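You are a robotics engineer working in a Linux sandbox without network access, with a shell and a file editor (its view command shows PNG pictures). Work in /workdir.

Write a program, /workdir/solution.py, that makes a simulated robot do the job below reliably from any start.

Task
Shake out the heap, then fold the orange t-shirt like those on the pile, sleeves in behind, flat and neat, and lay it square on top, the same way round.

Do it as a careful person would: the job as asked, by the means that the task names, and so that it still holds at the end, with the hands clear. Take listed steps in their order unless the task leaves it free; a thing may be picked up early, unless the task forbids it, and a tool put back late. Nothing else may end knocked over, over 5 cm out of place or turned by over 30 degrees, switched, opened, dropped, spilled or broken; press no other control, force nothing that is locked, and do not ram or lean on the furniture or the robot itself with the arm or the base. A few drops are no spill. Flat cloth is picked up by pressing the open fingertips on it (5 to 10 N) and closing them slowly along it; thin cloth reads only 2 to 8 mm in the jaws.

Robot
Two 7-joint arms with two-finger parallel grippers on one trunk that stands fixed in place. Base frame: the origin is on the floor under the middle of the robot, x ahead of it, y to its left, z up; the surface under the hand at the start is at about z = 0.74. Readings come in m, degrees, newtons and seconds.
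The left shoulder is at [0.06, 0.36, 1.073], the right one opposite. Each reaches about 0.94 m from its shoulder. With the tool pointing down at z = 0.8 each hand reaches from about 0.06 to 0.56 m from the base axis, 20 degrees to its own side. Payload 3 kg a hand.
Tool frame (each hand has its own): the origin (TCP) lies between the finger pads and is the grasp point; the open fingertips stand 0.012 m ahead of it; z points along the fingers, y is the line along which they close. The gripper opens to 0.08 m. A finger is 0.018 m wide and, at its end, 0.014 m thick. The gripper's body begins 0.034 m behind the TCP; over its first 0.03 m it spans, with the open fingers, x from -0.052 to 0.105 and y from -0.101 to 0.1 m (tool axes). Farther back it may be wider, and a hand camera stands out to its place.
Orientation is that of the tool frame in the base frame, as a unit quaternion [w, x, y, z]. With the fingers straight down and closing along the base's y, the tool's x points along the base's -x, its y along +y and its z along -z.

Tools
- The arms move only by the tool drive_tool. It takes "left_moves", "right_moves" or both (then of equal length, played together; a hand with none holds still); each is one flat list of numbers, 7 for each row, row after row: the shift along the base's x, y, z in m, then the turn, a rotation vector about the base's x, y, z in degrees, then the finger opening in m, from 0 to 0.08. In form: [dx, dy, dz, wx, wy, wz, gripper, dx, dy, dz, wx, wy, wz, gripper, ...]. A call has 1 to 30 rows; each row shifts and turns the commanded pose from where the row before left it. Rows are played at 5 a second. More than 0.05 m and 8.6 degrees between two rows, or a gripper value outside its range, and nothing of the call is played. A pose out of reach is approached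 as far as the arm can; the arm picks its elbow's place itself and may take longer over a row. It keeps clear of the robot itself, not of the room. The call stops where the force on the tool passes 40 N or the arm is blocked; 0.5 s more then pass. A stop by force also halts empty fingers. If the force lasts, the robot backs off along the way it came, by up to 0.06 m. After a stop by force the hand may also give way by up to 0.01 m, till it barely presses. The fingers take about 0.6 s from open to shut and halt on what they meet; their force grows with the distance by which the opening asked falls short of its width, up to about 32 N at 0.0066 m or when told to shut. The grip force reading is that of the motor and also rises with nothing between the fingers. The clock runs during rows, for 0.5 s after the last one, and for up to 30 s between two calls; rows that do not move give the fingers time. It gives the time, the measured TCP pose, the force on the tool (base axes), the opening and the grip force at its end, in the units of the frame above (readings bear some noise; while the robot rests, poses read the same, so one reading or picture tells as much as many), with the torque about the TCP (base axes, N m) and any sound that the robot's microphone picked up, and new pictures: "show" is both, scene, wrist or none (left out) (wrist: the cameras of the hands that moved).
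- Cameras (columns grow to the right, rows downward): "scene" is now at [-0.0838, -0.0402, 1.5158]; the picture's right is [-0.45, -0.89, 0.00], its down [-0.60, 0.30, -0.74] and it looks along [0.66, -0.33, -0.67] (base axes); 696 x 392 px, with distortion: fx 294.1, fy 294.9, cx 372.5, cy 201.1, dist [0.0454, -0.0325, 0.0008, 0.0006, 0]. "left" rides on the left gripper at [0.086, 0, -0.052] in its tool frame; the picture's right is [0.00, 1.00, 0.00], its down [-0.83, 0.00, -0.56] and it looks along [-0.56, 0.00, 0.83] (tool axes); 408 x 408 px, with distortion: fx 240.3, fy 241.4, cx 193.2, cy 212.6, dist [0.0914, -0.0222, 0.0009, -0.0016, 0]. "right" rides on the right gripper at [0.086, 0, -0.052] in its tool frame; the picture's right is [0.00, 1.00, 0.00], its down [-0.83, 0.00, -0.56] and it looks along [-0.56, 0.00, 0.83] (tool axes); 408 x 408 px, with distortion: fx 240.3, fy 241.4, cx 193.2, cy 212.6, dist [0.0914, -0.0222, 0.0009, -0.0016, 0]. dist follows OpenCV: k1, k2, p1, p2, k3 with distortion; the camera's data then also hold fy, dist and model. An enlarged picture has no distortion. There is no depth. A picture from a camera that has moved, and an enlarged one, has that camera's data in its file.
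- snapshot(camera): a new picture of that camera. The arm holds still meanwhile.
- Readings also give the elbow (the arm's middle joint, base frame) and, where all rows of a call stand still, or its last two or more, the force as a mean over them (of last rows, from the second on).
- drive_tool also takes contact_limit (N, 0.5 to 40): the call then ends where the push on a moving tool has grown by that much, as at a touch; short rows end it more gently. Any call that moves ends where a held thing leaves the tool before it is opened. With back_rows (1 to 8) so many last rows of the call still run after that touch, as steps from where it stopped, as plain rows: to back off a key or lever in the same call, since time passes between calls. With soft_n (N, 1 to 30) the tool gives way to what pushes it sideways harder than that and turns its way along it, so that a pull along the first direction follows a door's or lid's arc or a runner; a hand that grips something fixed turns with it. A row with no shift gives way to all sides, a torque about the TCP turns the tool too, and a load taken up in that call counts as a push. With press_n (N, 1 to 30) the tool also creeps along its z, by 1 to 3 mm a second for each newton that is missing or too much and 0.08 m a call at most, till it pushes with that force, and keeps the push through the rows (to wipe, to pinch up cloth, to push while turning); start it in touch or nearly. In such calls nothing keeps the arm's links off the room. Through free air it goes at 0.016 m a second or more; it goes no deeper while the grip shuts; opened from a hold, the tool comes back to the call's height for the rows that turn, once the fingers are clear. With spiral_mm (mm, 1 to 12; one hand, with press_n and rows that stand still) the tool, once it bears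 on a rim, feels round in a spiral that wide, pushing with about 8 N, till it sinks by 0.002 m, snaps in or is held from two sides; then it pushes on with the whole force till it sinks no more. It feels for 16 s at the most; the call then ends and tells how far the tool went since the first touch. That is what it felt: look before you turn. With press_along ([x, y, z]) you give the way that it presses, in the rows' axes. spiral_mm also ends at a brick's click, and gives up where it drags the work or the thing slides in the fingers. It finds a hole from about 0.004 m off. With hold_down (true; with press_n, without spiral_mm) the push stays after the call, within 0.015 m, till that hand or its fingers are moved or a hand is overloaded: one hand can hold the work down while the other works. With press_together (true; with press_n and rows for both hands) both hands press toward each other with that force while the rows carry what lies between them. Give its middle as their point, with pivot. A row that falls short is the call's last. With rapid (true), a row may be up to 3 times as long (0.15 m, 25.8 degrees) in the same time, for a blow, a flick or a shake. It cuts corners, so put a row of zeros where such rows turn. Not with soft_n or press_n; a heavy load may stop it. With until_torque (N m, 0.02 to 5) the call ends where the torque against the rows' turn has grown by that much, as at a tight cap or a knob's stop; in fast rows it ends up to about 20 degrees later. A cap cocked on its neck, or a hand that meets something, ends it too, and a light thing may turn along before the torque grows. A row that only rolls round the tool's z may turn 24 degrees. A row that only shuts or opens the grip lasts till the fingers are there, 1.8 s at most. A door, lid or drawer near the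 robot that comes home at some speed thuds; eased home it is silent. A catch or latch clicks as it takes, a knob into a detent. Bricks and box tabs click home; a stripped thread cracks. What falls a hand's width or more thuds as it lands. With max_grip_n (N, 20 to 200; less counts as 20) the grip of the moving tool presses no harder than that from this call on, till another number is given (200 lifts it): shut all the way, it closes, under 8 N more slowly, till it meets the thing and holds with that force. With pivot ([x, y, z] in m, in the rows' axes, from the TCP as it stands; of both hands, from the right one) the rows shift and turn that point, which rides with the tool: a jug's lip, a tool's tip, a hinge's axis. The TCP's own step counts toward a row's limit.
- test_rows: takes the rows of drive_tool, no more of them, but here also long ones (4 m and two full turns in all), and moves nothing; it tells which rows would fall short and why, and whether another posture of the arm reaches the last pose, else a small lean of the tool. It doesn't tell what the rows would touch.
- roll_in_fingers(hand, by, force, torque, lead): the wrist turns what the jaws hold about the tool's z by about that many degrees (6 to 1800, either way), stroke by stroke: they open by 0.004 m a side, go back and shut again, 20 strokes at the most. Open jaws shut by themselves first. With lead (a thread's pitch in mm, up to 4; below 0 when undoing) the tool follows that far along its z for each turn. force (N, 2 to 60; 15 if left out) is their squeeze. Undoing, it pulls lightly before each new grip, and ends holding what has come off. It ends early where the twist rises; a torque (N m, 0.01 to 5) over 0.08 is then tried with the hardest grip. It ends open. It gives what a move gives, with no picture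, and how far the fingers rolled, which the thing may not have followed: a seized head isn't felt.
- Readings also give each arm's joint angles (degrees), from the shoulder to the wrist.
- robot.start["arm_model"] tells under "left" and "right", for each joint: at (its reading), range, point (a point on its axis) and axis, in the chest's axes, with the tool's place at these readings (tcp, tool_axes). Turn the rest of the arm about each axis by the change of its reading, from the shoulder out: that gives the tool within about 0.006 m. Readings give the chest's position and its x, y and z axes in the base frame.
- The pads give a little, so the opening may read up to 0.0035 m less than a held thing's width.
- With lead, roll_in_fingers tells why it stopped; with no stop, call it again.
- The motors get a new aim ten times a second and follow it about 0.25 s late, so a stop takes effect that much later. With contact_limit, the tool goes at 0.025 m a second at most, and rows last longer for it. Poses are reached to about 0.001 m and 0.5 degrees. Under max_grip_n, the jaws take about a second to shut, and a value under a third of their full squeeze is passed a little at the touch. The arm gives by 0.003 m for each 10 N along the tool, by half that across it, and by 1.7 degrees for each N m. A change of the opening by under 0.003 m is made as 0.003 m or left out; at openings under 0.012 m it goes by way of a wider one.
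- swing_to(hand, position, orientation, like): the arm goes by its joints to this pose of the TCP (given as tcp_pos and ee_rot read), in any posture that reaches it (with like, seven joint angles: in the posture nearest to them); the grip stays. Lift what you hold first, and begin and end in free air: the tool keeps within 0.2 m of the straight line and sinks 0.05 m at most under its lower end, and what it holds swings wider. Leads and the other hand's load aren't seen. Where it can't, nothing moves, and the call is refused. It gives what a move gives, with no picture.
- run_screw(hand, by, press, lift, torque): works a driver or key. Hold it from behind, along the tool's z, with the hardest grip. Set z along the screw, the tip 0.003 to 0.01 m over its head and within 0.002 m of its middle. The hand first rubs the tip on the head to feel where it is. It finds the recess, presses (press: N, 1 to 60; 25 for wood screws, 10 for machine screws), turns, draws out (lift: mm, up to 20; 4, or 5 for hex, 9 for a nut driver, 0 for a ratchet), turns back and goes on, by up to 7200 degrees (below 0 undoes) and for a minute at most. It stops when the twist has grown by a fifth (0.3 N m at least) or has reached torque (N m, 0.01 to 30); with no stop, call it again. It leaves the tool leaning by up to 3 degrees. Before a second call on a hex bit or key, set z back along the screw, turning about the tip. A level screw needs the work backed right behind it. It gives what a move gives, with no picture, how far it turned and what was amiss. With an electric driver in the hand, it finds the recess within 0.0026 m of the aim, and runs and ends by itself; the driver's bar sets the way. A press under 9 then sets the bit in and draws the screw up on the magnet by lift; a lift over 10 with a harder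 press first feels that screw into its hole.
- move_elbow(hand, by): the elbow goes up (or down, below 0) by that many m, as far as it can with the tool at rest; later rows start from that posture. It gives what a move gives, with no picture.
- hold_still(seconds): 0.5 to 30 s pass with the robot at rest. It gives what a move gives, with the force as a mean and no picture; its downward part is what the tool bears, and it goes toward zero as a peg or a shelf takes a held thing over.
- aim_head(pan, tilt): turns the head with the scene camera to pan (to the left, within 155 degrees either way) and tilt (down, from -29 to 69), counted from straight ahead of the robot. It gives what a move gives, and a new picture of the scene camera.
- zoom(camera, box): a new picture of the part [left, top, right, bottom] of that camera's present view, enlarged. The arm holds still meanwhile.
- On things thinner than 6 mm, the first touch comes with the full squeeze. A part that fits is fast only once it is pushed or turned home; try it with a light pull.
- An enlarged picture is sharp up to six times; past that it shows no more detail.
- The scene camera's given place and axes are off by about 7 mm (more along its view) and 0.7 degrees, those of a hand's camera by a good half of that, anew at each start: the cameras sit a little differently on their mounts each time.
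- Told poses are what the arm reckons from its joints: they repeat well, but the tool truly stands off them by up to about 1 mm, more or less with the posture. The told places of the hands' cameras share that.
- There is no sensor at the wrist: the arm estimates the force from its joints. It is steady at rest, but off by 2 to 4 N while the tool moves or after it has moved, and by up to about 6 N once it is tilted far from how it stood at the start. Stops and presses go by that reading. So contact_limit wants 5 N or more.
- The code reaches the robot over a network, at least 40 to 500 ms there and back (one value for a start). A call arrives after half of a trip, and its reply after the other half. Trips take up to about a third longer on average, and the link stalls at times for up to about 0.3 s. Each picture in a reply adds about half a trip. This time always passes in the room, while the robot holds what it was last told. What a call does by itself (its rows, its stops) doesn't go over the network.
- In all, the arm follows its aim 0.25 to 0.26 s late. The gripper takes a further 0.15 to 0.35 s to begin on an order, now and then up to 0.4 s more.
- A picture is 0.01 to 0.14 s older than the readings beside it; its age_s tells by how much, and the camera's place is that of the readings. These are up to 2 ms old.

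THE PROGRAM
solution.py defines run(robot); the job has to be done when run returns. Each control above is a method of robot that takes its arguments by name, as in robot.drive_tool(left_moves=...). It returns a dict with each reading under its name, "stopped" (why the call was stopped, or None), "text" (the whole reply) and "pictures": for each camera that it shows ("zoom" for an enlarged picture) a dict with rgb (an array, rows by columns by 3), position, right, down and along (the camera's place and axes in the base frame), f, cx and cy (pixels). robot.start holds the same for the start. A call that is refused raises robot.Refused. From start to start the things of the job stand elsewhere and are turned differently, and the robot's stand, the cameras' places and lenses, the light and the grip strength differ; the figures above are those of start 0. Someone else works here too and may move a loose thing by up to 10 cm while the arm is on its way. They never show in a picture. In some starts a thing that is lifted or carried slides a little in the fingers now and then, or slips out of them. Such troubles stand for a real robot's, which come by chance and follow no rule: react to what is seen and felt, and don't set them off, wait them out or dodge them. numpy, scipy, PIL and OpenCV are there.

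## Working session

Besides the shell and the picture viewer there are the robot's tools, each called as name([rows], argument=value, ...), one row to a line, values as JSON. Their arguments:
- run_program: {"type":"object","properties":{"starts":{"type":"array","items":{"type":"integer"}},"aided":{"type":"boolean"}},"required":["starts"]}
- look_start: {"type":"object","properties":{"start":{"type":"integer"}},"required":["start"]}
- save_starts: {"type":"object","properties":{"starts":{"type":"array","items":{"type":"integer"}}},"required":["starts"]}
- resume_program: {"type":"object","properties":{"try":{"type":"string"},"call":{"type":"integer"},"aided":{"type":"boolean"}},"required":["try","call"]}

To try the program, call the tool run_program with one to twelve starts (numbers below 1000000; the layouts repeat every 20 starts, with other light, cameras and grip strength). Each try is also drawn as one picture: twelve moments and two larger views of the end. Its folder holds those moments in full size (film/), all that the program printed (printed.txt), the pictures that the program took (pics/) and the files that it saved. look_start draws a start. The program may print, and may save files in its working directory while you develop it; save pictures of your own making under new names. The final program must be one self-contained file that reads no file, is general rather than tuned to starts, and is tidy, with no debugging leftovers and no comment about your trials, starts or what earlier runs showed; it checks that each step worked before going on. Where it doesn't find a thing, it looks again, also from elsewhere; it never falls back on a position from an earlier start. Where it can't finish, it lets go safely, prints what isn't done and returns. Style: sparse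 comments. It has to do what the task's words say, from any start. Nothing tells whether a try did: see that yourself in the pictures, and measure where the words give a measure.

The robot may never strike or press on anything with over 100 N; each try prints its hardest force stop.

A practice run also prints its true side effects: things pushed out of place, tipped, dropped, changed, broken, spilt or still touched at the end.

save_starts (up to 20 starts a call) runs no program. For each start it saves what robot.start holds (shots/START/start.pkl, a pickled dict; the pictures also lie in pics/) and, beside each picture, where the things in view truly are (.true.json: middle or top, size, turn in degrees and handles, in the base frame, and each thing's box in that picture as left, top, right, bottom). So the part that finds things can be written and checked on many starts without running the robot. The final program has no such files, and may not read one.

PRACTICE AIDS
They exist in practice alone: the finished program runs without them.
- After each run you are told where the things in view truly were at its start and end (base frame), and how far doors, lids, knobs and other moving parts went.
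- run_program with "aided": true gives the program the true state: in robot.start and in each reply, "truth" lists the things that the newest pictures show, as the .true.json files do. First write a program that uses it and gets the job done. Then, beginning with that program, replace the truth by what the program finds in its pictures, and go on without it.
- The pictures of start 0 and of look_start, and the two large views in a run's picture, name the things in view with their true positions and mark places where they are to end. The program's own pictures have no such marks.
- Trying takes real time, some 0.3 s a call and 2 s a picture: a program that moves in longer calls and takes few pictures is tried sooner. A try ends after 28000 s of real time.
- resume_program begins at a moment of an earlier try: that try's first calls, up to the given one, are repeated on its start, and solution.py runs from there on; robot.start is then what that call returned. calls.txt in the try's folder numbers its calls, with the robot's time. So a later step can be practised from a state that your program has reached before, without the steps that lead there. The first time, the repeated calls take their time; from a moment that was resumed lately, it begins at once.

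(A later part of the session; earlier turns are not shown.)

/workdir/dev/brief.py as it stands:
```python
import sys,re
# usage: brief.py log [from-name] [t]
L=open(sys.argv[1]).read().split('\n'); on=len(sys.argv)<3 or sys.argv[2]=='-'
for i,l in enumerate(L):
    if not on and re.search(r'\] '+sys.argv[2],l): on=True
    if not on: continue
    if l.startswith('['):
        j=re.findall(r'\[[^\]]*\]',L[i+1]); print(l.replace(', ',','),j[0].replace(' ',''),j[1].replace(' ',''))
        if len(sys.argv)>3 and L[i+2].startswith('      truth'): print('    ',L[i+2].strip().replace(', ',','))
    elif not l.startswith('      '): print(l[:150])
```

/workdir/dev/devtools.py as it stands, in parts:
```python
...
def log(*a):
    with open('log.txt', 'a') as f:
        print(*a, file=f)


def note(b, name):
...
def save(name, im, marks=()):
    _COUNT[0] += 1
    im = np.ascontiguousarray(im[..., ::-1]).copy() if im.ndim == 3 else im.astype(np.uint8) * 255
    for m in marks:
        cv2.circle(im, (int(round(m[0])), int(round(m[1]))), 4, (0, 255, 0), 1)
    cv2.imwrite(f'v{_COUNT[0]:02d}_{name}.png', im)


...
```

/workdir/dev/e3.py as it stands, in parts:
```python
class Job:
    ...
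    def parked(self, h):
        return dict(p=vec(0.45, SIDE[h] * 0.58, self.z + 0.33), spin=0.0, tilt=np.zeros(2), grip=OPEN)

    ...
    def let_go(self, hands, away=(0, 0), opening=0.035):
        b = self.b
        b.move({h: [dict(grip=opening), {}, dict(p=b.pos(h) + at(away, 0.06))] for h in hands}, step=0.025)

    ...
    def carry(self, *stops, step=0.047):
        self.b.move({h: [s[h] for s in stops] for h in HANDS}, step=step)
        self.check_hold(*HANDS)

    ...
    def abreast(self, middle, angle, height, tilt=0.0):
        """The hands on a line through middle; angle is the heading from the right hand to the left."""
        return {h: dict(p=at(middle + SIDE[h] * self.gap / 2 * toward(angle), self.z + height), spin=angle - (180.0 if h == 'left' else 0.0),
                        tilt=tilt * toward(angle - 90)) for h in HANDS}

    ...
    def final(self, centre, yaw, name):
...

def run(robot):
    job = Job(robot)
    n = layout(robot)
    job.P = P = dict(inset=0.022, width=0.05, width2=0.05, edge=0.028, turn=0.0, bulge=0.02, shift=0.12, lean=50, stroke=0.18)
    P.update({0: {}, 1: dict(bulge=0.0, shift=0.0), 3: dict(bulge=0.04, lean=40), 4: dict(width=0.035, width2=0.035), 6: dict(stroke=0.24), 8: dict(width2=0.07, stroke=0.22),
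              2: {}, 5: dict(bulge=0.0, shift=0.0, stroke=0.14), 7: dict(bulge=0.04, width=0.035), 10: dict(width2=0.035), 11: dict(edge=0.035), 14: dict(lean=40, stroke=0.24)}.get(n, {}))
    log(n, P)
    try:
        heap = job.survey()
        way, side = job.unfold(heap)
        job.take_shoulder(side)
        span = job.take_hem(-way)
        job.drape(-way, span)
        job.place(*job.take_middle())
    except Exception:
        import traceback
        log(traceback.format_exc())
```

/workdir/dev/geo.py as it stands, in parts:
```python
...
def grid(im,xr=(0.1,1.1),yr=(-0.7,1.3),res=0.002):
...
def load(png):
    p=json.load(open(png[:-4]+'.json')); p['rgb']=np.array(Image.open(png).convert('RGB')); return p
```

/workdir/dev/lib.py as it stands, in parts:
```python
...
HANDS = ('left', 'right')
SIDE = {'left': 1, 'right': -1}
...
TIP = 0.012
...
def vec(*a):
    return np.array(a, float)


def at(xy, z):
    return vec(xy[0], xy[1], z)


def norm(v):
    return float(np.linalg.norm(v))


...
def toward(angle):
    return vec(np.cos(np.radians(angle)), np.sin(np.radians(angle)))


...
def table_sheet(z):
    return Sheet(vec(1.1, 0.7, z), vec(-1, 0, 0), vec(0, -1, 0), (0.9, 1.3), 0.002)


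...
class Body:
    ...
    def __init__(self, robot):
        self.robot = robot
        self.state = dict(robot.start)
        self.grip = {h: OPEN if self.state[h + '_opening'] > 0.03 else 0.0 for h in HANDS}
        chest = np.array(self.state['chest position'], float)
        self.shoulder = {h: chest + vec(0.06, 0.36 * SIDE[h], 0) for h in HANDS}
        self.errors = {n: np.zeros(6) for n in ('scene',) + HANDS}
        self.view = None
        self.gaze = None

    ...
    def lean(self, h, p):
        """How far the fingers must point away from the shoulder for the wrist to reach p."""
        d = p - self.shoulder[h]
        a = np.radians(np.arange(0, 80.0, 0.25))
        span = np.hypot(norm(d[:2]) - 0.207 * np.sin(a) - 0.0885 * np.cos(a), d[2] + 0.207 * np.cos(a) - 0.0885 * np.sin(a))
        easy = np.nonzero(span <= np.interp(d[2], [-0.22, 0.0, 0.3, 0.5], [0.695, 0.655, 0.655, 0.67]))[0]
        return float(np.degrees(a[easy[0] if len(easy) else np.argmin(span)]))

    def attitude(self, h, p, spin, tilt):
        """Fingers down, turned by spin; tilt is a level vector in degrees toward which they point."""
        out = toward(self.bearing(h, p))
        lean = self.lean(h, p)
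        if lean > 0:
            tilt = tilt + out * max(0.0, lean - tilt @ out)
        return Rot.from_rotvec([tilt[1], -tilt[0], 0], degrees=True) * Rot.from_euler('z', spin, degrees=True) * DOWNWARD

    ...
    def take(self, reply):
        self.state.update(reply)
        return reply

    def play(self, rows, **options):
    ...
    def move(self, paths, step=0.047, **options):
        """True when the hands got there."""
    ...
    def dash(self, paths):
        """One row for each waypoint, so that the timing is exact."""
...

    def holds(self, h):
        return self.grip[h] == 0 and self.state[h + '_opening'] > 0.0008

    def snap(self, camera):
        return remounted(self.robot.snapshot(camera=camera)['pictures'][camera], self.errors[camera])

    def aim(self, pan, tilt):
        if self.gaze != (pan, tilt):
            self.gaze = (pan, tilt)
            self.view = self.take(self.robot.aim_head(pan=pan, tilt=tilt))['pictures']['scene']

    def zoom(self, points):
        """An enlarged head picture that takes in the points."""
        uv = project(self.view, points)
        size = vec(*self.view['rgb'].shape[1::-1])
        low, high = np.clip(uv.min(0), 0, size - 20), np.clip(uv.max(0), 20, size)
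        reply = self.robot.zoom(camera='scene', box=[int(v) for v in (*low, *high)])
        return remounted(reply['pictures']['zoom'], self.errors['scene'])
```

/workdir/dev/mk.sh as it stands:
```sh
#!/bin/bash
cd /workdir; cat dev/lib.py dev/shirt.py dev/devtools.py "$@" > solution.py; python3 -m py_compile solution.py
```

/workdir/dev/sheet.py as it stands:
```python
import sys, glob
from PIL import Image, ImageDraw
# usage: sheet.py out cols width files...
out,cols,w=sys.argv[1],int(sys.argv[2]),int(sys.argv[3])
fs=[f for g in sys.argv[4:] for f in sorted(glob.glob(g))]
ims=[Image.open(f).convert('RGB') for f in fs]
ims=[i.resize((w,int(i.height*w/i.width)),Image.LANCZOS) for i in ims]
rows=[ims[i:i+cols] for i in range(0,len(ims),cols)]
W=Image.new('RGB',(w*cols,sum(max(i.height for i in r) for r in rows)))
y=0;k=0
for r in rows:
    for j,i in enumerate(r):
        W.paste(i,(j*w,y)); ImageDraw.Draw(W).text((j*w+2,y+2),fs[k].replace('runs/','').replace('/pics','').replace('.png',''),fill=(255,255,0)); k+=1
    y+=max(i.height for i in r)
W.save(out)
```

```bash
cd /workdir; python3 - <<'E'
import pickle
d=pickle.load(open('runs/008_start1/d10_strip.pkl','rb'))
print(d.keys(), d['wood'], d['z'], d['state'].keys())
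s=pickle.load(open('shots/0/start.pkl','rb')) if __import__('os').path.exists('shots/0/start.pkl') else None
print(s.keys()); 
for h in ('left','right'):
    print(h, s['arm_model'][h])
E
cat dev/fakerun.py | head -60
```

```text
dict_keys(['pic', 'wood', 'z', 'pile', 'state']) 0.18846118 0.7391233243857126 dict_keys(['stopped', 'text', 'time', 'left_tcp_pos', 'left_ee_rot', 'left_force', 'left_torque', 'left_opening', 'left_grasp_force', 'left_joint angles', 'left_elbow', 'right_tcp_pos', 'right_ee_rot', 'right_force', 'right_torque', 'right_opening', 'right_grasp_force', 'right_joint angles', 'right_elbow', 'chest position', 'chest axes', 'head pan, tilt', 'truth', 'arm_model', "left joints allow a turn about the tool's z of", "right joints allow a turn about the tool's z of", 'left_mean force', 'right_mean force'])
dict_keys(['stopped', 'text', 'time', 'left_tcp_pos', 'left_ee_rot', 'left_force', 'left_torque', 'left_opening', 'left_grasp_force', 'left_joint angles', 'left_elbow', 'right_tcp_pos', 'right_ee_rot', 'right_force', 'right_torque', 'right_opening', 'right_grasp_force', 'right_joint angles', 'right_elbow', 'chest position', 'chest axes', 'head pan, tilt', 'pictures', 'arm_model'])
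left {'at': [4.31, 5.56, 4.2, 115.43, -0.54, 58.9, 8.8], 'range': [[-164.0, 164.0], [-99.0, 99.0], [-164.0, 164.0], [6.0, 174.0], [-164.0, 164.0], [-33.0, 179.0], [-209.0, 119.0]], 'point': [[0.06, 0.36, 0.0], [0.06, 0.36, 0.0], [0.0905, 0.3577, 0.3145], [0.1717, 0.3455, 0.3065], [0.5392, 0.2897, 0.1796], [0.5392, 0.2897, 0.1796], [0.6264, 0.2764, 0.0728]], 'axis': [[0.0, 0.0, -1.0], [0.0752, 0.9972, 0.0], [-0.0966, 0.0073, -0.9953], [0.1477, 0.989, -0.0071], [-0.8475, 0.1302, 0.5147], [0.1524, 0.9883, 0.001], [-0.0024, -0.0006, 1.0]], 'slides': [False, False, False, False, False, False, False], 'tcp': [0.6267, 0.2765, -0.0272], 'tool_axes': [[-1.0, -0.0005, -0.0024], [-0.0005, 1.0, 0.0006], [0.0024, 0.0006, -1.0]]}
right {'at': [9.5, -13.63, 8.71, 146.56, 2.8, 46.95, 16.04], 'range': [[-164.0, 164.0], [-99.0, 99.0], [-164.0, 164.0], [6.0, 174.0], [-164.0, 164.0], [-33.0, 179.0], [-209.0, 119.0]], 'point': [[0.06, -0.36, 0.0], [0.06, -0.36, 0.0], [-0.0134, -0.3723, 0.3071], [0.0627, -0.3469, 0.3263], [0.3853, -0.2498, 0.1244], [0.3853, -0.2498, 0.1244], [0.4699, -0.2255, 0.0174]], 'axis': [[0.0, 0.0, 1.0], [-0.165, 0.9863, 0.0], [-0.2324, -0.0389, 0.9719], [-0.3084, 0.9506, -0.0357], [0.7023, 0.2022, -0.6826], [-0.2766, 0.961, 0.0], [0.0001, 0.0001, -1.0]], 'slides': [False, False, False, False, False, False, False], 'tcp': [0.4699, -0.2255, -0.0826], 'tool_axes': [[-1.0, -0.0002, -0.0001], [-0.0002, 1.0, 0.0001], [0.0001, 0.0001, -1.0]]}
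# dry run against a kinematic stub, to catch plain errors
import sys,os,pickle,glob; sys.path.insert(0,'/workdir'); os.makedirs('/tmp/fr',exist_ok=True); os.chdir('/tmp/fr')
import solution as S, numpy as np, cv2
from scipy.spatial.transform import Rotation as Rot
class R:
    Refused=Exception
    def __init__(s):
        s.start=pickle.load(open('/workdir/shots/1/start.pkl','rb')); s.s=dict(s.start); s.t=0
        s.s['truth']=[dict(name='orange t-shirt',own_corners=[[0,0,0]]*4,neck=0,lies_open=0,top_z=0),dict(name='folded',centre=[.594,.395,.769],yaw=-84)]
    def drive_tool(s,left_moves=None,right_moves=None,rapid=False,**k):
        if left_moves and right_moves: assert len(left_moves)==len(right_moves)
        for h,m in (('left',left_moves),('right',right_moves)):
            if m:
                m=np.reshape(m,(-1,7)); f=3 if rapid else 1
                assert len(m)<=30 and np.linalg.norm(m[:,:3],axis=1).max()<=0.05*f and np.linalg.norm(m[:,3:6],axis=1).max()<=8.6*f,m
                w,x,y,z=s.s[h+'_ee_rot']; r=Rot.from_quat([x,y,z,w])
                for row in m: r=Rot.from_rotvec(row[3:6],degrees=True)*r
                x,y,z,w=r.as_quat(); s.s[h+'_ee_rot']=[w,x,y,z]; s.s[h+'_tcp_pos']=list(np.array(s.s[h+'_tcp_pos'])+m[:,:3].sum(0)); s.s[h+'_opening']=max(m[-1,6],0.003); n=len(m)
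        s.s['time']=round(s.s['time']+n*0.2+0.6,1); s.s['stopped']=None
        return dict(s.s)
    def aim_head(s,**k): return dict(s.s)
    def snapshot(s,camera): return dict(s.s)
    def zoom(s,**k): return dict(pictures=dict(zoom=s.start['pictures']['scene']))
if __name__=='__main__':
    if os.path.exists('log.txt'): os.remove('log.txt')
    r=R(); j=S.Job(r); j.P=dict(inset=0.022, width=0.05, width2=0.05, edge=0.028, turn=0.0, bulge=0.02, shift=0.12, lean=50, stroke=0.18)
    j.sheet=S.table_sheet(.74); j.xy=j.sheet.grid[...,:2]; j.wood=.2; j.pile_y=.2; j.edge_y=-.38
    im=cv2.imread('/workdir/runs/006_start1/v11_laid.png')[...,::-1].copy(); X,Y=j.xy[...,0],j.xy[...,1]
    raw=S.redness(im)>np.median(S.redness(im)[(X>0.85)&(Y>-0.3)&(Y<0.6)])+0.18; m=S.fill(S.blobs(raw&(Y<0.16),2000)[0]); j.im=im
    j.shirt=lambda name:(m,m&~raw)
    j.take_heap=lambda h:j.pinch({'right':(S.vec(.6,-.3),50.)})
    print(j.unfold(None)); j.take_shoulder(-1)
    rect=(abs(X-.555)<.14)&(Y>-.37)&(Y<.2); m=rect.copy(); m[...]=(abs(X-.555)<.2)&(Y>-.37)&(Y<.13)
    sp=j.take_hem(1); m=rect; j.drape(1,0.61)
    S.find_collar=lambda *a:(S.Frame(S.vec(.555,-.37),90),0,0)
    j.place(*j.take_middle()); print(r.s['time'])
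```

```bash
cd /workdir; python3 - <<'E'
src=open('dev/e3.py').read()
open('dev/job3.py','w').write(src[:src.index('def run(robot):')])
lib=open('dev/lib.py').read()
if 'def settle' not in lib:
    lib=lib.replace("""    def holds(self, h):""","""    def swing(self, h, p, spin):
        \"\"\"Takes a free hand to p with the elbow up.\"\"\"
        x, y, z, w = self.attitude(h, p, spin, np.zeros(2)).as_quat()
        bearing = self.bearing(h, p)
        like = [-SIDE[h] * bearing, 10, 0, 110, 0, 60, -SIDE[h] * (bearing - spin)]
        self.take(self.robot.swing_to(hand=h, position=[float(v) for v in p], orientation=[w, x, y, z], like=like))

    def holds(self, h):""")
    lib=lib.replace("chest = np.array(self.state['chest position'], float)","chest = np.array(self.state.get('chest position', (0, 0, 1.073)), float)")
    open('dev/lib.py','w').write(lib)
E
cat > dev/e4.py <<'E'


def resume(robot, wood, z, errors):
    job = Job(robot)
    b = job.b
    b.errors = {n: vec(*e) for n, e in errors.items()}
    job.z, job.wood = z, wood
    job.sheet = table_sheet(z)
    job.xy = job.sheet.grid[..., :2]
    job.pile = job.xy[..., 1] > 0.19
    job.pile_y, job.edge_y = 0.2, -0.38
    return job


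def run(robot):
    job = resume(robot, 0.188, 0.7391, {'scene': [0.0015, -0.0048, -0.0069, -0.0029, -0.0135, 0.0035], 'left': [-0.003, 0.0017, -0.0008, -0.0068, 0.0043, 0.0006], 'right': [0.0027, 0.0028, -0.0026, -0.0007, 0.0025, -0.0001]})
    b = job.b
    P = dict(edge=0.06, width=0.08, press=10, rows=8)
    log(P)
    try:
        middle, angle, half = vec(0.586, 0.018), -0.4, 0.141
        job.gap = 2 * (half - P['edge'])
        targets = {h: (middle + SIDE[h] * job.gap / 2 * toward(angle), angle - (180 if h == 'left' else 0)) for h in HANDS}
        for h, (p, s) in targets.items():
            b.swing(h, at(p + (vec(0.03, 0.14) if h == 'left' else vec(0, -0.12)), job.z + 0.16), s)
        note(b, 'ready')
        b.move({h: [dict(p=at(p, job.z + 0.1), spin=s, tilt=np.zeros(2), grip=P['width']), dict(p=at(p, job.z + TIP + 0.014))] for h, (p, s) in targets.items()})
        note(b, 'above')
        b.play({h: [[0] * 6 + [w] for w in [P['width'], *np.linspace(P['width'], 0, P['rows'])]] for h in targets}, press_n=P['press'])
        note(b, 'pinched')
        b.aim(0, 45)
        for height in (0.08, 0.2, 0.4):
            b.move({h: [s] for h, s in job.abreast(middle, angle, height).items()}, step=0.03)
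            save('lift', b.zoom([vec(x, y, job.z + d) for x in (0.4, 0.8) for y in (-0.35, 0.35) for d in (0, height)])['rgb'])
            note(b, f'lifted {height}')
    except Exception:
        import traceback
        log(traceback.format_exc())
E
dev/mk.sh dev/job3.py dev/e4.py
```

```text
(no output)
```

resume_program(try="008_start1", call=77, aided=true)

```text
start 1: the program ran to its end; ended at 213 s after 11 calls; force stops 0; side effects: none; picture: runs/009_start1/film.png
truly, at the start (base frame, m): orange t-shirt middle [0.632, -0.167, 0.784], its own corners (two of the hem, then the upper outer ends) [[0.538, -0.175, 0.743], [0.642, -0.149, 0.742], [0.551, -0.292, 0.752], [0.563, -0.108, 0.741]], the middle of its top edge [0.741, -0.199, 0.744], 12% lying open; folded orange t-shirt middle [0.594, 0.365, 0.769], turned -101.0 degrees; folded orange t-shirt middle [0.61, 0.368, 0.749], turned -104.0 degrees
truly, at the end (base frame, m): orange t-shirt middle [0.58, -0.029, 0.753], its own corners (two of the hem, then the upper outer ends) [[0.571, 0.304, 0.781], [0.487, 0.323, 0.781], [0.649, -0.17, 0.741], [0.51, -0.238, 0.75]], the middle of its top edge [0.577, -0.327, 0.742], 52% lying open; folded orange t-shirt middle [0.594, 0.365, 0.769], turned -101.0 degrees; folded orange t-shirt middle [0.61, 0.368, 0.749], turned -104.0 degrees
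```

```bash
cd /workdir; ls runs/009_start1; cat runs/009_start1/log.txt | cut -c1-220; tail -12 runs/009_start1/calls.txt
```

```text
calls.txt
film
film.png
log.txt
pics
printed.txt
solution.py
v01_lift.png
v02_lift.png
v03_lift.png
{'edge': 0.06, 'width': 0.08, 'press': 10, 'rows': 8}
[197.5] ready: l [0.697, 0.158, 0.9] o=0.0796 r [0.505, -0.102, 0.899] o=0.08
      joints [16, 32, 2, 99, -2, 49, -162] [43, 10, -13, 134, 4, 36, 28] force [-1.8, -0.3, -0.8] [1.0, -2.0, -2.0]
      truth [[0.571, 0.304, 0.781], [0.487, 0.323, 0.781], [0.649, -0.17, 0.741], [0.51, -0.238, 0.75]] neck [0.577, -0.327, 0.742] open 0.52 top 0.81
  stopped: stopped in row 4 (left hand): the arm was blocked (arm near the other arm); the commanded pose is now the measured one
  short left [0.667 0.017 0.765] [0.6796 0.0751 0.8627] [-27.1, 72.0, 73.7, 90.7, -71.4, 74.5, -121.8]
  short right [0.505 0.019 0.765] [ 0.5054 -0.0314  0.8626] [46.3, 20.0, -9.7, 126.3, 5.7, 34.5, 32.9]
[201.1] above: l [0.68, 0.075, 0.863] o=0.0796 r [0.505, -0.031, 0.863] o=0.08
      joints [-27, 72, 74, 91, -71, 74, -122] [46, 20, -10, 126, 6, 34, 33] force [-2.0, -1.7, -0.7] [0.1, -1.7, 0.7]
      truth [[0.571, 0.304, 0.781], [0.487, 0.323, 0.781], [0.649, -0.17, 0.741], [0.51, -0.238, 0.75]] neck [0.577, -0.327, 0.742] open 0.52 top 0.81
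[204.2] pinched: l [0.68, 0.076, 0.857] o=0.0 r [0.506, -0.032, 0.858] o=0.0
      joints [-27, 72, 73, 91, -72, 74, -122] [46, 20, -10, 126, 6, 34, 33] force [-1.2, -2.6, 1.1] [-0.7, 0.2, -0.7]
      truth [[0.571, 0.304, 0.781], [0.487, 0.323, 0.781], [0.649, -0.17, 0.741], [0.51, -0.238, 0.75]] neck [0.577, -0.327, 0.742] open 0.52 top 0.81
  short left [0.667 0.017 0.819] [0.6736 0.0455 0.837 ] [-22.6, 73.6, 71.1, 88.4, -72.1, 72.5, -119.9]
  short right [0.505 0.019 0.819] [0.505  0.0027 0.8319] [47.4, 26.3, -8.0, 122.0, 6.6, 32.1, 35.1]
[207.3] lifted 0.08: l [0.674, 0.046, 0.837] o=0.0 r [0.505, 0.003, 0.832] o=0.0
      joints [-23, 74, 71, 88, -72, 72, -120] [47, 26, -8, 122, 7, 32, 35] force [-1.0, -0.8, -0.2] [0.2, -0.6, 1.2]
      truth [[0.571, 0.304, 0.781], [0.487, 0.323, 0.781], [0.649, -0.17, 0.741], [0.51, -0.238, 0.75]] neck [0.577, -0.327, 0.742] open 0.52 top 0.81
  short left [0.667 0.017 0.939] [0.6724 0.0438 0.8442] [-22.6, 73.0, 71.5, 88.5, -71.6, 72.9, -119.9]
  short right [0.505 0.019 0.939] [0.5046 0.0032 0.8397] [47.6, 25.3, -8.1, 122.1, 6.4, 33.0, 35.3]
[209.1] lifted 0.2: l [0.672, 0.044, 0.844] o=0.0 r [0.505, 0.003, 0.84] o=0.0
      joints [-23, 73, 72, 88, -72, 73, -120] [48, 25, -8, 122, 6, 33, 35] force [-0.1, 0.3, -0.3] [0.1, -0.5, 0.7]
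      truth [[0.571, 0.304, 0.781], [0.487, 0.323, 0.781], [0.649, -0.17, 0.741], [0.51, -0.238, 0.75]] neck [0.577, -0.327, 0.742] open 0.52 top 0.81
  short left [0.667 0.017 1.139] [0.6719 0.041  0.8736] [-25.5, 83.3, 85.0, 88.4, -83.3, 84.9, -118.3]
  short right [0.505 0.019 1.139] [0.5046 0.0032 0.8447] [47.6, 24.7, -8.2, 122.1, 6.2, 33.5, 35.4]
[211.7] lifted 0.4: l [0.672, 0.041, 0.874] o=0.0 r [0.505, 0.003, 0.845] o=0.0
      joints [-26, 83, 85, 88, -83, 85, -118] [48, 25, -8, 122, 6, 34, 35] force [-0.7, -2.1, -0.1] [2.7, 1.5, -1.4]
      truth [[0.571, 0.304, 0.781], [0.487, 0.323, 0.781], [0.649, -0.17, 0.741], [0.51, -0.238, 0.75]] neck [0.577, -0.327, 0.742] open 0.52 top 0.81
77 188.5 s zoom
78 193.5 s swing_to
79 197.5 s swing_to
80 201.1 s drive_tool
81 204.2 s drive_tool
82 205.6 s aim_head
83 207.3 s drive_tool
84 207.7 s zoom
85 209.1 s drive_tool
86 209.5 s zoom
87 211.7 s drive_tool
88 212.1 s zoom
```

```bash
cd /workdir; python3 - <<'E'
s=open('dev/e4.py').read()
head=s[:s.index("    P = dict(edge")]
open('dev/e4.py','w').write(head+'''    try:
        b.aim(0, 45)
        b.swing('right', vec(0.49, 0.02, job.z + 0.14), 0.0)
        for P in (dict(edge=0.04, width=0.08, press=10, rows=8), dict(edge=0.04, width=0.08, press=22, rows=8), dict(edge=0.04, width=0.08, press=4, rows=8),
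                  dict(edge=0.04, width=0.055, press=12, rows=16), dict(edge=0.02, width=0.07, press=8, rows=8, spin=90.0)):
            log(P)
            p = vec(0.445 + P['edge'], 0.02)
            b.move({'right': [dict(p=at(p, job.z + 0.06), spin=P.get('spin', 0.0), tilt=np.zeros(2), grip=P['width']), dict(p=at(p, job.z + TIP + 0.014))]})
            b.play({'right': [[0] * 6 + [w] for w in [P['width'], *np.linspace(P['width'], 0, P['rows'])]]}, press_n=P['press'])
            note(b, 'pinched')
            save('pinch', b.snap('right')['rgb'])
            b.move({'right': [dict(p=at(p, job.z + 0.12))]}, step=0.03)
            save('lift', b.zoom([vec(x, y, job.z + d) for x in (0.4, 0.7) for y in (-0.25, 0.25) for d in (0, 0.12)])['rgb'])
            note(b, 'lifted')
            b.move({'right': [dict(p=at(p, job.z + 0.02))]}, step=0.03)
            b.play({'right': [[0] * 6 + [w] for w in np.linspace(0, 0.08, 6)]}, press_n=6)
            b.move({'right': [dict(p=at(p, job.z + 0.06))]})
    except Exception:
        import traceback
        log(traceback.format_exc())
''')
E
dev/mk.sh dev/job3.py dev/e4.py
```

```text
(no output)
```

resume_program(try="008_start1", call=77, aided=true)

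```text
start 1: the program ran to its end; ended at 312 s after 42 calls; force stops 0; side effects: none; picture: runs/010_start1/film.png
truly, at the start (base frame, m): orange t-shirt middle [0.632, -0.167, 0.784], its own corners (two of the hem, then the upper outer ends) [[0.538, -0.175, 0.743], [0.642, -0.149, 0.742], [0.551, -0.292, 0.752], [0.563, -0.108, 0.741]], the middle of its top edge [0.741, -0.199, 0.744], 12% lying open; folded orange t-shirt middle [0.594, 0.365, 0.769], turned -101.0 degrees; folded orange t-shirt middle [0.61, 0.368, 0.749], turned -104.0 degrees
truly, at the end (base frame, m): orange t-shirt middle [0.544, -0.007, 0.753], its own corners (two of the hem, then the upper outer ends) [[0.57, 0.296, 0.781], [0.47, 0.251, 0.748], [0.609, -0.112, 0.741], [0.463, -0.167, 0.748]], the middle of its top edge [0.517, -0.263, 0.742], 41% lying open; folded orange t-shirt middle [0.594, 0.365, 0.769], turned -101.0 degrees; folded orange t-shirt middle [0.61, 0.368, 0.749], turned -104.0 degrees
```

```bash
cd /workdir; python3 dev/brief.py runs/010_start1/log.txt - t | cut -c1-170 | sed -e 's/l \[0.449,0.58,1.07\] o=0.0796//'; python3 dev/sheet.py pics/t.png 5 330 'runs/010_start1/v*pinch.png' 'runs/010_start1/v*lift.png'
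```

```text
{'edge': 0.04, 'width': 0.08, 'press': 10, 'rows': 8}
[205.7] pinched: l [0.45,0.58,1.07] o=0.0796 r [0.486,0.02,0.757] o=0.0076 [28,-29,-52,136,-25,64,-9] [56,37,-12,120,18,24,30]
     truth [[0.57,0.3,0.781],[0.485,0.304,0.781],[0.641,-0.156,0.741],[0.496,-0.21,0.749]] neck [0.555,-0.304,0.742] open 0.48 top 0.805
[208.1] lifted: l [0.45,0.58,1.07] o=0.0796 r [0.483,0.019,0.853] o=0.0076 [28,-29,-52,136,-25,64,-9] [59,24,-17,123,12,35,34]
     truth [[0.569,0.297,0.781],[0.481,0.283,0.781],[0.625,-0.137,0.741],[0.479,-0.185,0.748]] neck [0.534,-0.281,0.742] open 0.45 top 0.872
{'edge': 0.04, 'width': 0.08, 'press': 22, 'rows': 8}
[231.0] pinched: l [0.45,0.58,1.07] o=0.0796 r [0.488,0.022,0.758] o=0.0072 [28,-29,-52,136,-25,64,-9] [54,37,-11,120,16,24,30]
     truth [[0.569,0.297,0.781],[0.475,0.269,0.781],[0.625,-0.137,0.741],[0.478,-0.185,0.748]] neck [0.533,-0.28,0.742] open 0.45 top 0.802
[233.8] lifted: l [0.45,0.58,1.07] o=0.0796 r [0.482,0.018,0.849] o=0.0068 [28,-29,-52,136,-25,64,-9] [57,24,-15,124,11,34,34]
     truth [[0.569,0.296,0.781],[0.462,0.246,0.772],[0.624,-0.135,0.741],[0.477,-0.184,0.748]] neck [0.532,-0.28,0.742] open 0.44 top 0.878
{'edge': 0.04, 'width': 0.08, 'press': 4, 'rows': 8}
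[256.8] pinched: l [0.45,0.58,1.07] o=0.0796 r [0.485,0.021,0.761] o=0.0086 [28,-29,-52,136,-25,64,-9] [54,36,-11,120,14,25,32]
     truth [[0.569,0.296,0.781],[0.462,0.246,0.771],[0.624,-0.135,0.741],[0.478,-0.185,0.748]] neck [0.532,-0.28,0.742] open 0.44 top 0.803
[259.3] lifted: l [0.45,0.58,1.07] o=0.0796 r [0.485,0.019,0.858] o=0.0084 [28,-29,-52,136,-25,64,-9] [56,23,-14,123,10,35,35]
     truth [[0.569,0.296,0.781],[0.469,0.247,0.748],[0.614,-0.112,0.741],[0.465,-0.158,0.747]] neck [0.515,-0.258,0.742] open 0.41 top 0.889
{'edge': 0.04, 'width': 0.055, 'press': 12, 'rows': 16}
[276.2] pinched: l [0.45,0.58,1.07] o=0.0796 r [0.487,0.021,0.759] o=0.0076 [28,-29,-52,136,-25,64,-9] [53,36,-10,120,13,24,33]
     truth [[0.569,0.296,0.781],[0.469,0.251,0.749],[0.614,-0.113,0.741],[0.465,-0.161,0.748]] neck [0.515,-0.259,0.742] open 0.41 top 0.804
[278.8] lifted: l [0.45,0.58,1.07] o=0.0796 r [0.484,0.019,0.853] o=0.0072 [28,-29,-52,136,-25,64,-9] [55,23,-13,123,9,35,36]
     truth [[0.569,0.296,0.781],[0.469,0.251,0.748],[0.614,-0.113,0.741],[0.465,-0.161,0.748]] neck [0.515,-0.259,0.742] open 0.42 top 0.874
{'edge': 0.02, 'width': 0.07, 'press': 8, 'rows': 8, 'spin': 90.0}
[297.9] pinched: l [0.45,0.58,1.07] o=0.0796 r [0.467,0.022,0.757] o=0.0054 [28,-29,-52,136,-25,64,-9] [35,35,7,123,-10,22,-40]
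     truth [[0.569,0.296,0.781],[0.469,0.251,0.748],[0.61,-0.112,0.741],[0.463,-0.167,0.747]] neck [0.517,-0.263,0.742] open 0.41 top 0.804
[300.3] lifted: l [0.45,0.58,1.07] o=0.0796 r [0.463,0.019,0.855] o=0.0052 [28,-29,-52,136,-25,64,-9] [32,21,11,126,-7,34,-42]
     truth [[0.57,0.296,0.781],[0.47,0.251,0.748],[0.609,-0.111,0.741],[0.463,-0.167,0.747]] neck [0.517,-0.263,0.742] open 0.4 top 0.882
```

View /workdir/pics/t.png

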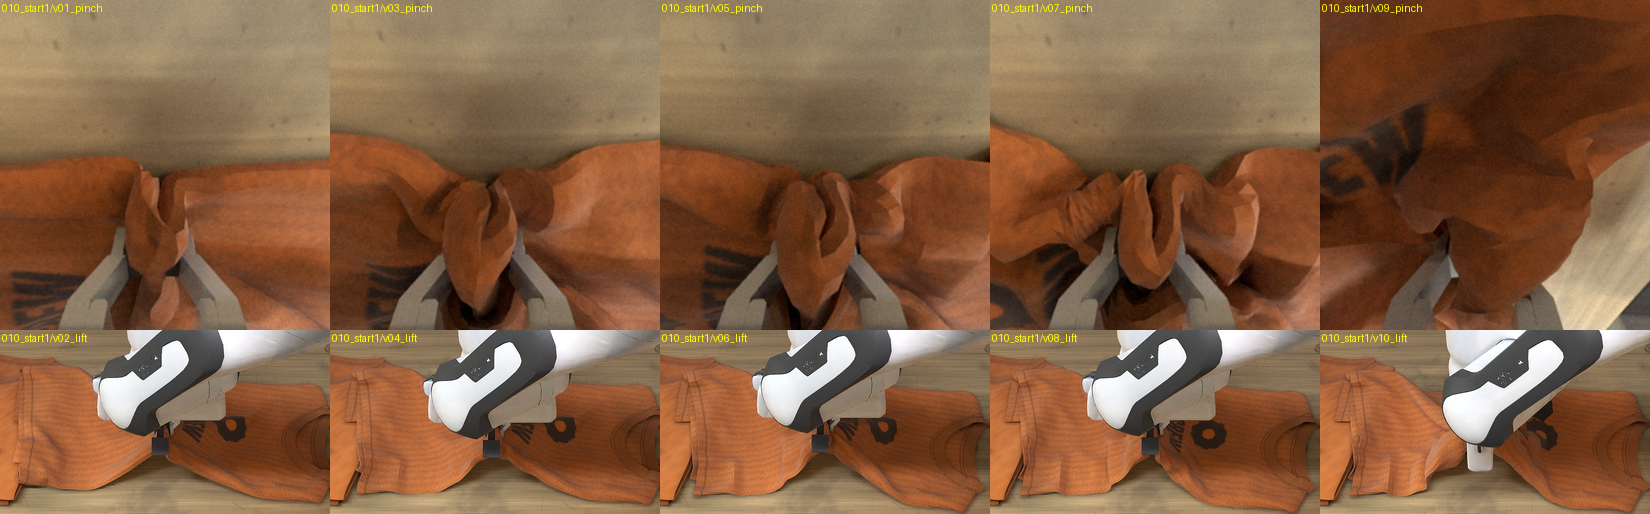

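```bash
cd /workdir; python3 - <<'E'
s=open('dev/e4.py').read()
head=s[:s.index("    try:")]
open('dev/e4head.py','w').write(head)
open('dev/e4.py','w').write(head+'''    P = dict(edge=0.04, width=0.08, press=9, rows=6, lean=40, stroke=0.18, end=-0.157)
    log(P)
    try:
        middle, angle, half = vec(0.586, 0.018), -0.4, 0.141
        job.gap = 2 * (half - P['edge'])
        targets = {h: (middle + SIDE[h] * job.gap / 2 * toward(angle), angle - (180 if h == 'left' else 0)) for h in HANDS}
        for h, (p, s) in targets.items():
            b.swing(h, at(p + (vec(0.02, 0.12) if h == 'left' else vec(0, -0.1)), job.z + 0.1), s)
        tilts = {'left': -15 * toward(angle), 'right': 8 * toward(angle)}
        b.move({h: [dict(p=at(p, job.z + 0.07), spin=s, tilt=tilts[h], grip=P['width']), dict(p=at(p, job.z + TIP + 0.014))] for h, (p, s) in targets.items()})
        note(b, 'above')
        b.play({h: [[0] * 6 + [w] for w in [P['width'], *np.linspace(P['width'], 0, P['rows'])]] for h in targets}, press_n=P['press'], press_along=[0, 0, -1])
        note(b, 'pinched')
        pile = max((o for o in b.state['truth'] if o['name'].startswith('folded')), key=lambda o: o['centre'][2])
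        centre, yaw, top = vec(*pile['centre'][:2]), pile['yaw'] + 90, 0.039
        ahead = toward(yaw)
        high = 0.37
        reach = next(s for s in np.arange(0.19, -0.2, -0.005) if b.lean('right', job.abreast(centre + s * ahead, yaw + 90, top + high)['right']['p']) <= P['lean'])
        stroke = P['stroke']
        start = centre + (reach - stroke) * ahead
        front = job.abreast(centre + reach * ahead, yaw + 90, top + high)
        tilt = b.lean('right', front['right']['p']) * toward(b.bearing('right', front['right']['p']))
        log('reach', reach, 'tilt', tilt)

        def station(s, height, share):
            stop = job.abreast(centre + s * ahead, yaw + 90, top + height, 18)
            stop['right']['tilt'] = share * tilt + (1 - share) * stop['right']['tilt']
            return stop

        def rising(t, turn, height):
            stop = job.abreast(middle + (start - middle) * t, angle + (yaw + 90 - angle) * turn, height)
            stop['right']['tilt'] = 12 * toward(b.bearing('right', stop['right']['p']))
            return stop

        job.carry(rising(0.03, 0.1, 0.12), rising(0.15, 0.3, 0.27), rising(0.35, 0.6, 0.39), step=0.035)
        note(b, 'lifted')
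        save('lifted', b.snap('scene')['rgb'])
        job.carry(rising(0.7, 0.9, top + high), station(reach - stroke, high, 1), step=0.035)
        b.aim(20, 35)
        pic = b.zoom([at(start + d * toward(yaw + 90), job.z + h) for d in (-0.3, 0.3) for h in (-0.05, 0.5)])
        save('package', pic['rgb'])
        note(b, 'package')
        end = P['end']
        stops = [station(reach - stroke / 2, high, 1), station(reach, high, 1), station(reach, high, 1),
                 station(reach - 0.015, high - 0.13, 0.6), station(max(end, reach - 0.05), 0.11, 0.2)]
        b.dash({h: [s[h] for s in stops] for h in HANDS})
        note(b, 'flung')
        save('flung', b.snap('scene')['rgb'])
        job.carry(station(end + 0.01, 0.05, 0), station(end, 0.028, 0), step=0.02)
        note(b, 'placed')
        job.let_go(HANDS, -0.04 * ahead, 0.04)
        b.swing('right', job.parked('right')['p'], 0.0)
        b.swing('left', vec(0.35, 0.75, job.z + 0.3), 0.0)
        job.final(centre, yaw, 'final')
    except Exception:
        import traceback
        log(traceback.format_exc())
''')
E
dev/mk.sh dev/job3.py dev/e4.py
```

```text
(no output)
```

resume_program(try="008_start1", call=77, aided=true)

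```text
start 1: the program ran to its end; ended at 241 s after 17 calls; force stops 0; side effects: none; picture: runs/011_start1/film.png
truly, at the start (base frame, m): orange t-shirt middle [0.632, -0.167, 0.784], its own corners (two of the hem, then the upper outer ends) [[0.538, -0.175, 0.743], [0.642, -0.149, 0.742], [0.551, -0.292, 0.752], [0.563, -0.108, 0.741]], the middle of its top edge [0.741, -0.199, 0.744], 12% lying open; folded orange t-shirt middle [0.594, 0.365, 0.769], turned -101.0 degrees; folded orange t-shirt middle [0.61, 0.368, 0.749], turned -104.0 degrees
truly, at the end (base frame, m): orange t-shirt middle [0.586, 0.375, 0.791], its own corners (two of the hem, then the upper outer ends) [[0.732, 0.443, 0.784], [0.67, 0.232, 0.784], [0.655, 0.328, 0.792], [0.749, 0.412, 0.78]], the middle of its top edge [0.756, 0.322, 0.781], 32% lying open
```

```bash
cd /workdir; python3 dev/brief.py runs/011_start1/log.txt - t | cut -c1-190; python3 dev/sheet.py pics/t.png 2 640 'runs/011_start1/v*.png'
```

```text
{'edge': 0.04, 'width': 0.08, 'press': 9, 'rows': 6, 'lean': 40, 'stroke': 0.18, 'end': -0.157}
[199.9] above: l [0.686,0.017,0.765] o=0.0796 r [0.485,0.019,0.766] o=0.08 [23,63,7,64,0,67,-154] [67,37,-21,124,22,17,29]
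     truth [[0.571,0.304,0.781],[0.487,0.323,0.781],[0.649,-0.169,0.741],[0.51,-0.238,0.75]] neck [0.577,-0.327,0.742] open 0.52 top 0.81
[209.3] pinched: l [0.688,0.017,0.757] o=0.0076 r [0.485,0.019,0.757] o=0.0084 [22,64,8,63,0,66,-154] [66,38,-20,124,23,16,29]
     truth [[0.58,0.278,0.781],[0.499,0.301,0.781],[0.652,-0.139,0.741],[0.514,-0.209,0.75]] neck [0.582,-0.296,0.742] open 0.47 top 0.81
reach 0.03999999999999987 tilt [26.36075238 29.41701437]
[213.7] lifted: l [0.609,0.222,1.123] o=0.0072 r [0.472,0.074,1.125] o=0.0078 [16,2,-2,109,0,70,-119] [66,0,-20,113,0,55,0]
     truth [[0.585,0.211,0.81],[0.455,0.064,0.814],[0.509,0.129,0.885],[0.578,0.183,0.814]] neck [0.558,0.124,0.793] open 0.09 top 1.142
[219.6] package: l [0.475,0.491,1.148] o=0.007 r [0.439,0.292,1.148] o=0.0076 [4,-33,-22,142,-5,53,-114] [77,19,-18,98,-6,25,-14]
     truth [[0.467,0.473,0.833],[0.436,0.307,0.843],[0.459,0.367,0.917],[0.478,0.448,0.837]] neck [0.493,0.383,0.818] open 0.08 top 1.166
[223.5] flung: l [0.603,0.468,0.889] o=0.007 r [0.564,0.268,0.888] o=0.0076 [6,14,-15,136,37,16,-143] [66,54,-19,70,2,44,-23]
     truth [[0.764,0.427,0.781],[0.735,0.241,0.78],[0.729,0.313,0.789],[0.79,0.403,0.762]] neck [0.821,0.318,0.742] open 0.25 top 0.902
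[227.2] placed: l [0.46,0.494,0.807] o=0.0072 r [0.421,0.296,0.807] o=0.0076 [-12,15,2,148,90,6,-200] [78,55,-19,78,-3,44,-10]
     truth [[0.731,0.443,0.785],[0.669,0.233,0.785],[0.655,0.328,0.792],[0.749,0.413,0.78]] neck [0.756,0.322,0.781] open 0.31 top 0.822
[239.9] final: l [0.35,0.75,1.039] o=0.0404 r [0.45,-0.58,1.069] o=0.0396 [-47,-8,-6,133,-1,55,-53] [-31,-17,2,137,0,60,-30]
     truth [[0.732,0.443,0.784],[0.67,0.232,0.784],[0.655,0.328,0.792],[0.749,0.412,0.78]] neck [0.756,0.322,0.781] open 0.32 top 0.817
{'name': 'orange t-shirt', 'centre': [0.586, 0.375, 0.791], 'corners': [[0.395, 0.26, 0.804], [0.693, 0.181, 0.772], [0.754, 0.517, 0.752], [0.448, 0.
```

View /workdir/pics/t.png

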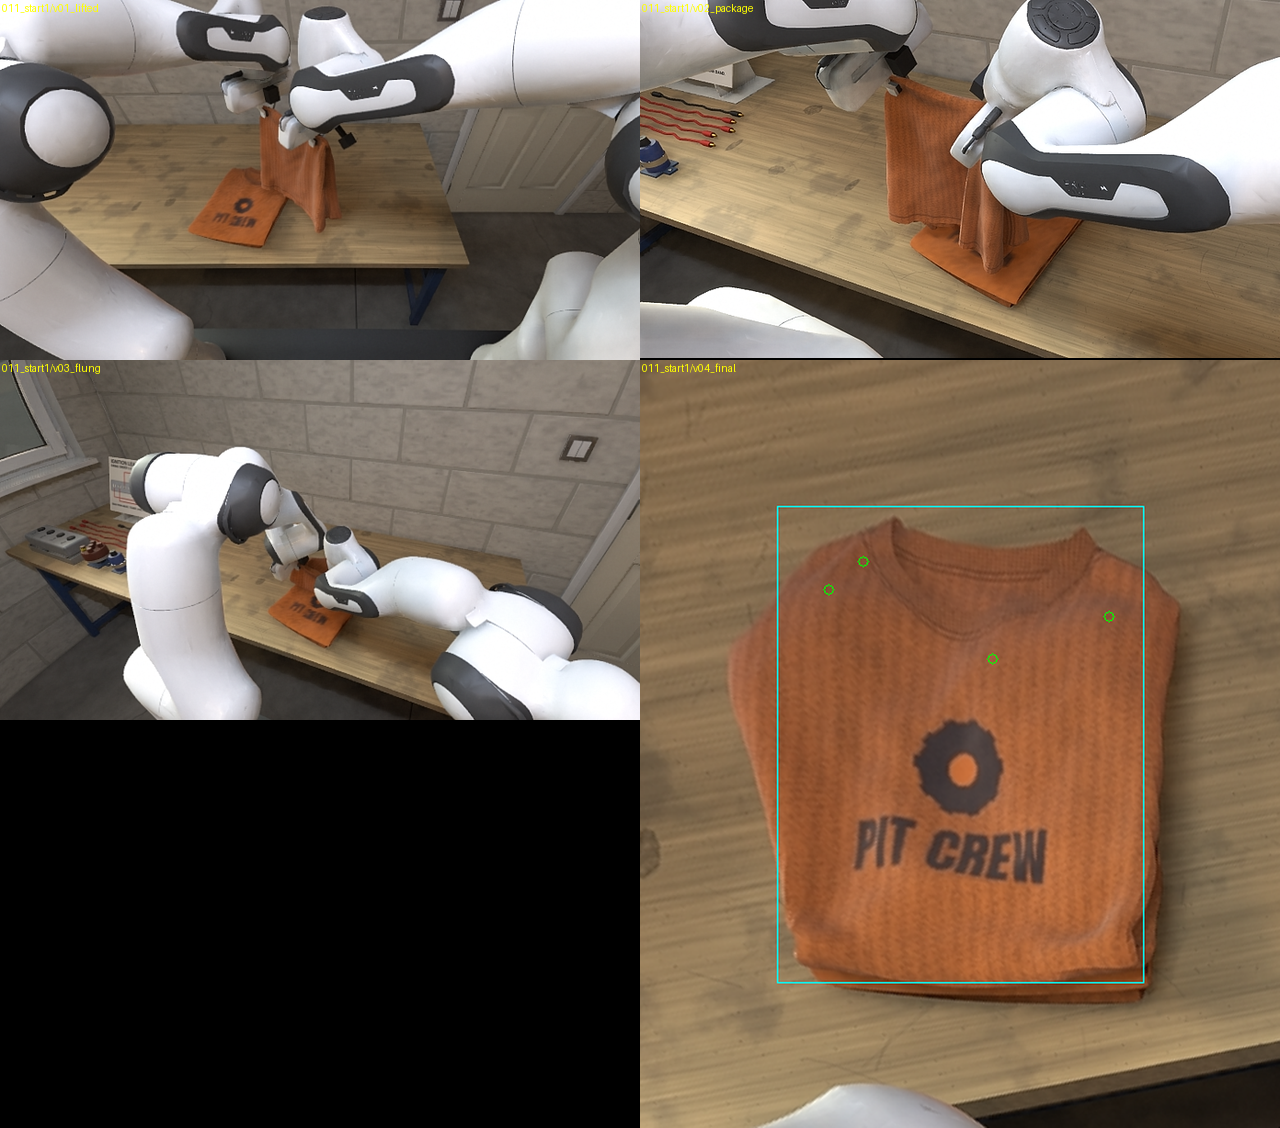

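```bash
cd /workdir; python3 dev/sheet.py pics/t.png 4 400 'runs/008_start*/v*_shoulder.png'; grep -h -A1 "^collar" runs/008_start*/log.txt | grep "^collar" | grep -v print | awk 'NF>5' | head -30; python3 - <<'E'
import json,glob,numpy as np
for s in range(20):
    f=glob.glob(f'shots/{s}/pics/*scene*.true.json') or glob.glob(f'shots/{s}/*.true.json')
    best=None
    for g in glob.glob(f'shots/{s}/**/*.true.json',recursive=True):
        t=json.load(open(g)); t=t if isinstance(t,list) else t.get('things',t)
        for o in t:
            if o['name'].startswith('folded') and (best is None or o['centre'][2]>best['centre'][2]): best=o
    if best is None: print(s,'none'); continue
    c=np.array(best['centre'][:2]); y=np.radians(best['yaw']+90); a=np.array([np.cos(y),np.sin(y)]); l=np.array([-a[1],a[0]])
    sh=np.array([.06,-.36])
    r=lambda al,u,z: np.hypot(np.linalg.norm(c+al*a+u*l-sh),z-1.073)
    print(s,c,round(best['yaw']+90),'A far-right %.3f'%r(.13,-.12,.81),'E-R turn u=.10 %.3f u=.17 %.3f'%(r(-.16,.10,1.03),r(-.16,.17,1.05)),'E-L %.3f'%r(-.16,.11,.81))
E
```

```text
collar [ 0.676 -0.278] 134 0.0115 0.0021
collar [ 0.563 -0.333] 81 0.0058 0.0025
collar [ 0.662 -0.3  ] 132 0.0035 0.0015
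collar [ 0.577 -0.347] 85 0.0027 0.0024
collar [ 0.664 -0.247] 136 0.0 0.002
collar [ 0.579 -0.35 ] 86 0.0041 0.0026
collar [ 0.67  -0.215] 140 0.0011 0.0019
collar [ 0.59  -0.374] 90 -0.0166 0.0013
collar [ 0.677 -0.216] 141 -0.0003 0.0017
collar [ 0.576 -0.357] 88 0.0035 0.0022
collar [ 0.649 -0.304] 134 -0.001 0.0016
collar [0.738 0.081] 172 0.0113 0.0034
collar [ 0.66  -0.308] 132 0.0029 0.0022
collar [ 0.565 -0.344] 83 0.005 0.0028
collar [ 0.66  -0.282] 133 0.0066 0.0021
collar [ 0.554 -0.341] 80 -0.0025 0.0024
collar [ 0.478 -0.192] 37 -0.0013 0.0011
collar [0.704 0.104] 174 0.0067 0.0035
collar [ 0.662 -0.266] 135 0.0024 0.0016
collar [ 0.565 -0.357] 88 0.0021 0.0024
collar [ 0.643 -0.278] 136 -0.0013 0.0017
collar [ 0.565 -0.351] 85 0.0041 0.0021
collar [ 0.666 -0.252] 129 0.0027 0.0018
collar [ 0.562 -0.35 ] 85 0.0014 0.0023
0 [0.582 0.372] -5 A far-right 0.917 E-R turn u=.10 0.925 u=.17 0.990 E-L 0.969
1 [0.594 0.365] -11 A far-right 0.904 E-R turn u=.10 0.942 u=.17 1.009 E-L 0.986
2 [0.582 0.358] -9 A far-right 0.896 E-R turn u=.10 0.924 u=.17 0.991 E-L 0.969
3 [0.57  0.335] -5 A far-right 0.885 E-R turn u=.10 0.886 u=.17 0.952 E-L 0.932
4 [0.586 0.364] -9 A far-right 0.903 E-R turn u=.10 0.932 u=.17 0.998 E-L 0.976
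5 [0.581 0.359] 0 A far-right 0.923 E-R turn u=.10 0.896 u=.17 0.960 E-L 0.942
6 [0.58  0.381] 7 A far-right 0.957 E-R turn u=.10 0.893 u=.17 0.953 E-L 0.938
7 [0.588 0.334] 4 A far-right 0.924 E-R turn u=.10 0.863 u=.17 0.924 E-L 0.910
8 [0.58  0.391] 5 A far-right 0.958 E-R turn u=.10 0.909 u=.17 0.970 E-L 0.954
9 [0.569 0.391] 5 A far-right 0.951 E-R turn u=.10 0.904 u=.17 0.967 E-L 0.950
10 [0.583 0.382] -4 A far-right 0.928 E-R turn u=.10 0.931 u=.17 0.996 E-L 0.975
11 [0.587 0.368] -4 A far-right 0.921 E-R turn u=.10 0.920 u=.17 0.985 E-L 0.965
12 [0.589 0.382] -9 A far-right 0.917 E-R turn u=.10 0.949 u=.17 1.016 E-L 0.993
13 [0.594 0.395] 6 A far-right 0.973 E-R turn u=.10 0.915 u=.17 0.975 E-L 0.959
14 [0.583 0.358] 3 A far-right 0.933 E-R turn u=.10 0.886 u=.17 0.948 E-L 0.932
15 [0.568 0.382] 6 A far-right 0.947 E-R turn u=.10 0.892 u=.17 0.954 E-L 0.938
16 [0.586 0.352] 7 A far-right 0.942 E-R turn u=.10 0.869 u=.17 0.929 E-L 0.915
17 [0.592 0.352] 3 A far-right 0.935 E-R turn u=.10 0.884 u=.17 0.946 E-L 0.930
18 [0.565 0.372] 2 A far-right 0.926 E-R turn u=.10 0.895 u=.17 0.959 E-L 0.941
19 [0.593 0.345] 5 A far-right 0.937 E-R turn u=.10 0.872 u=.17 0.933 E-L 0.918
```

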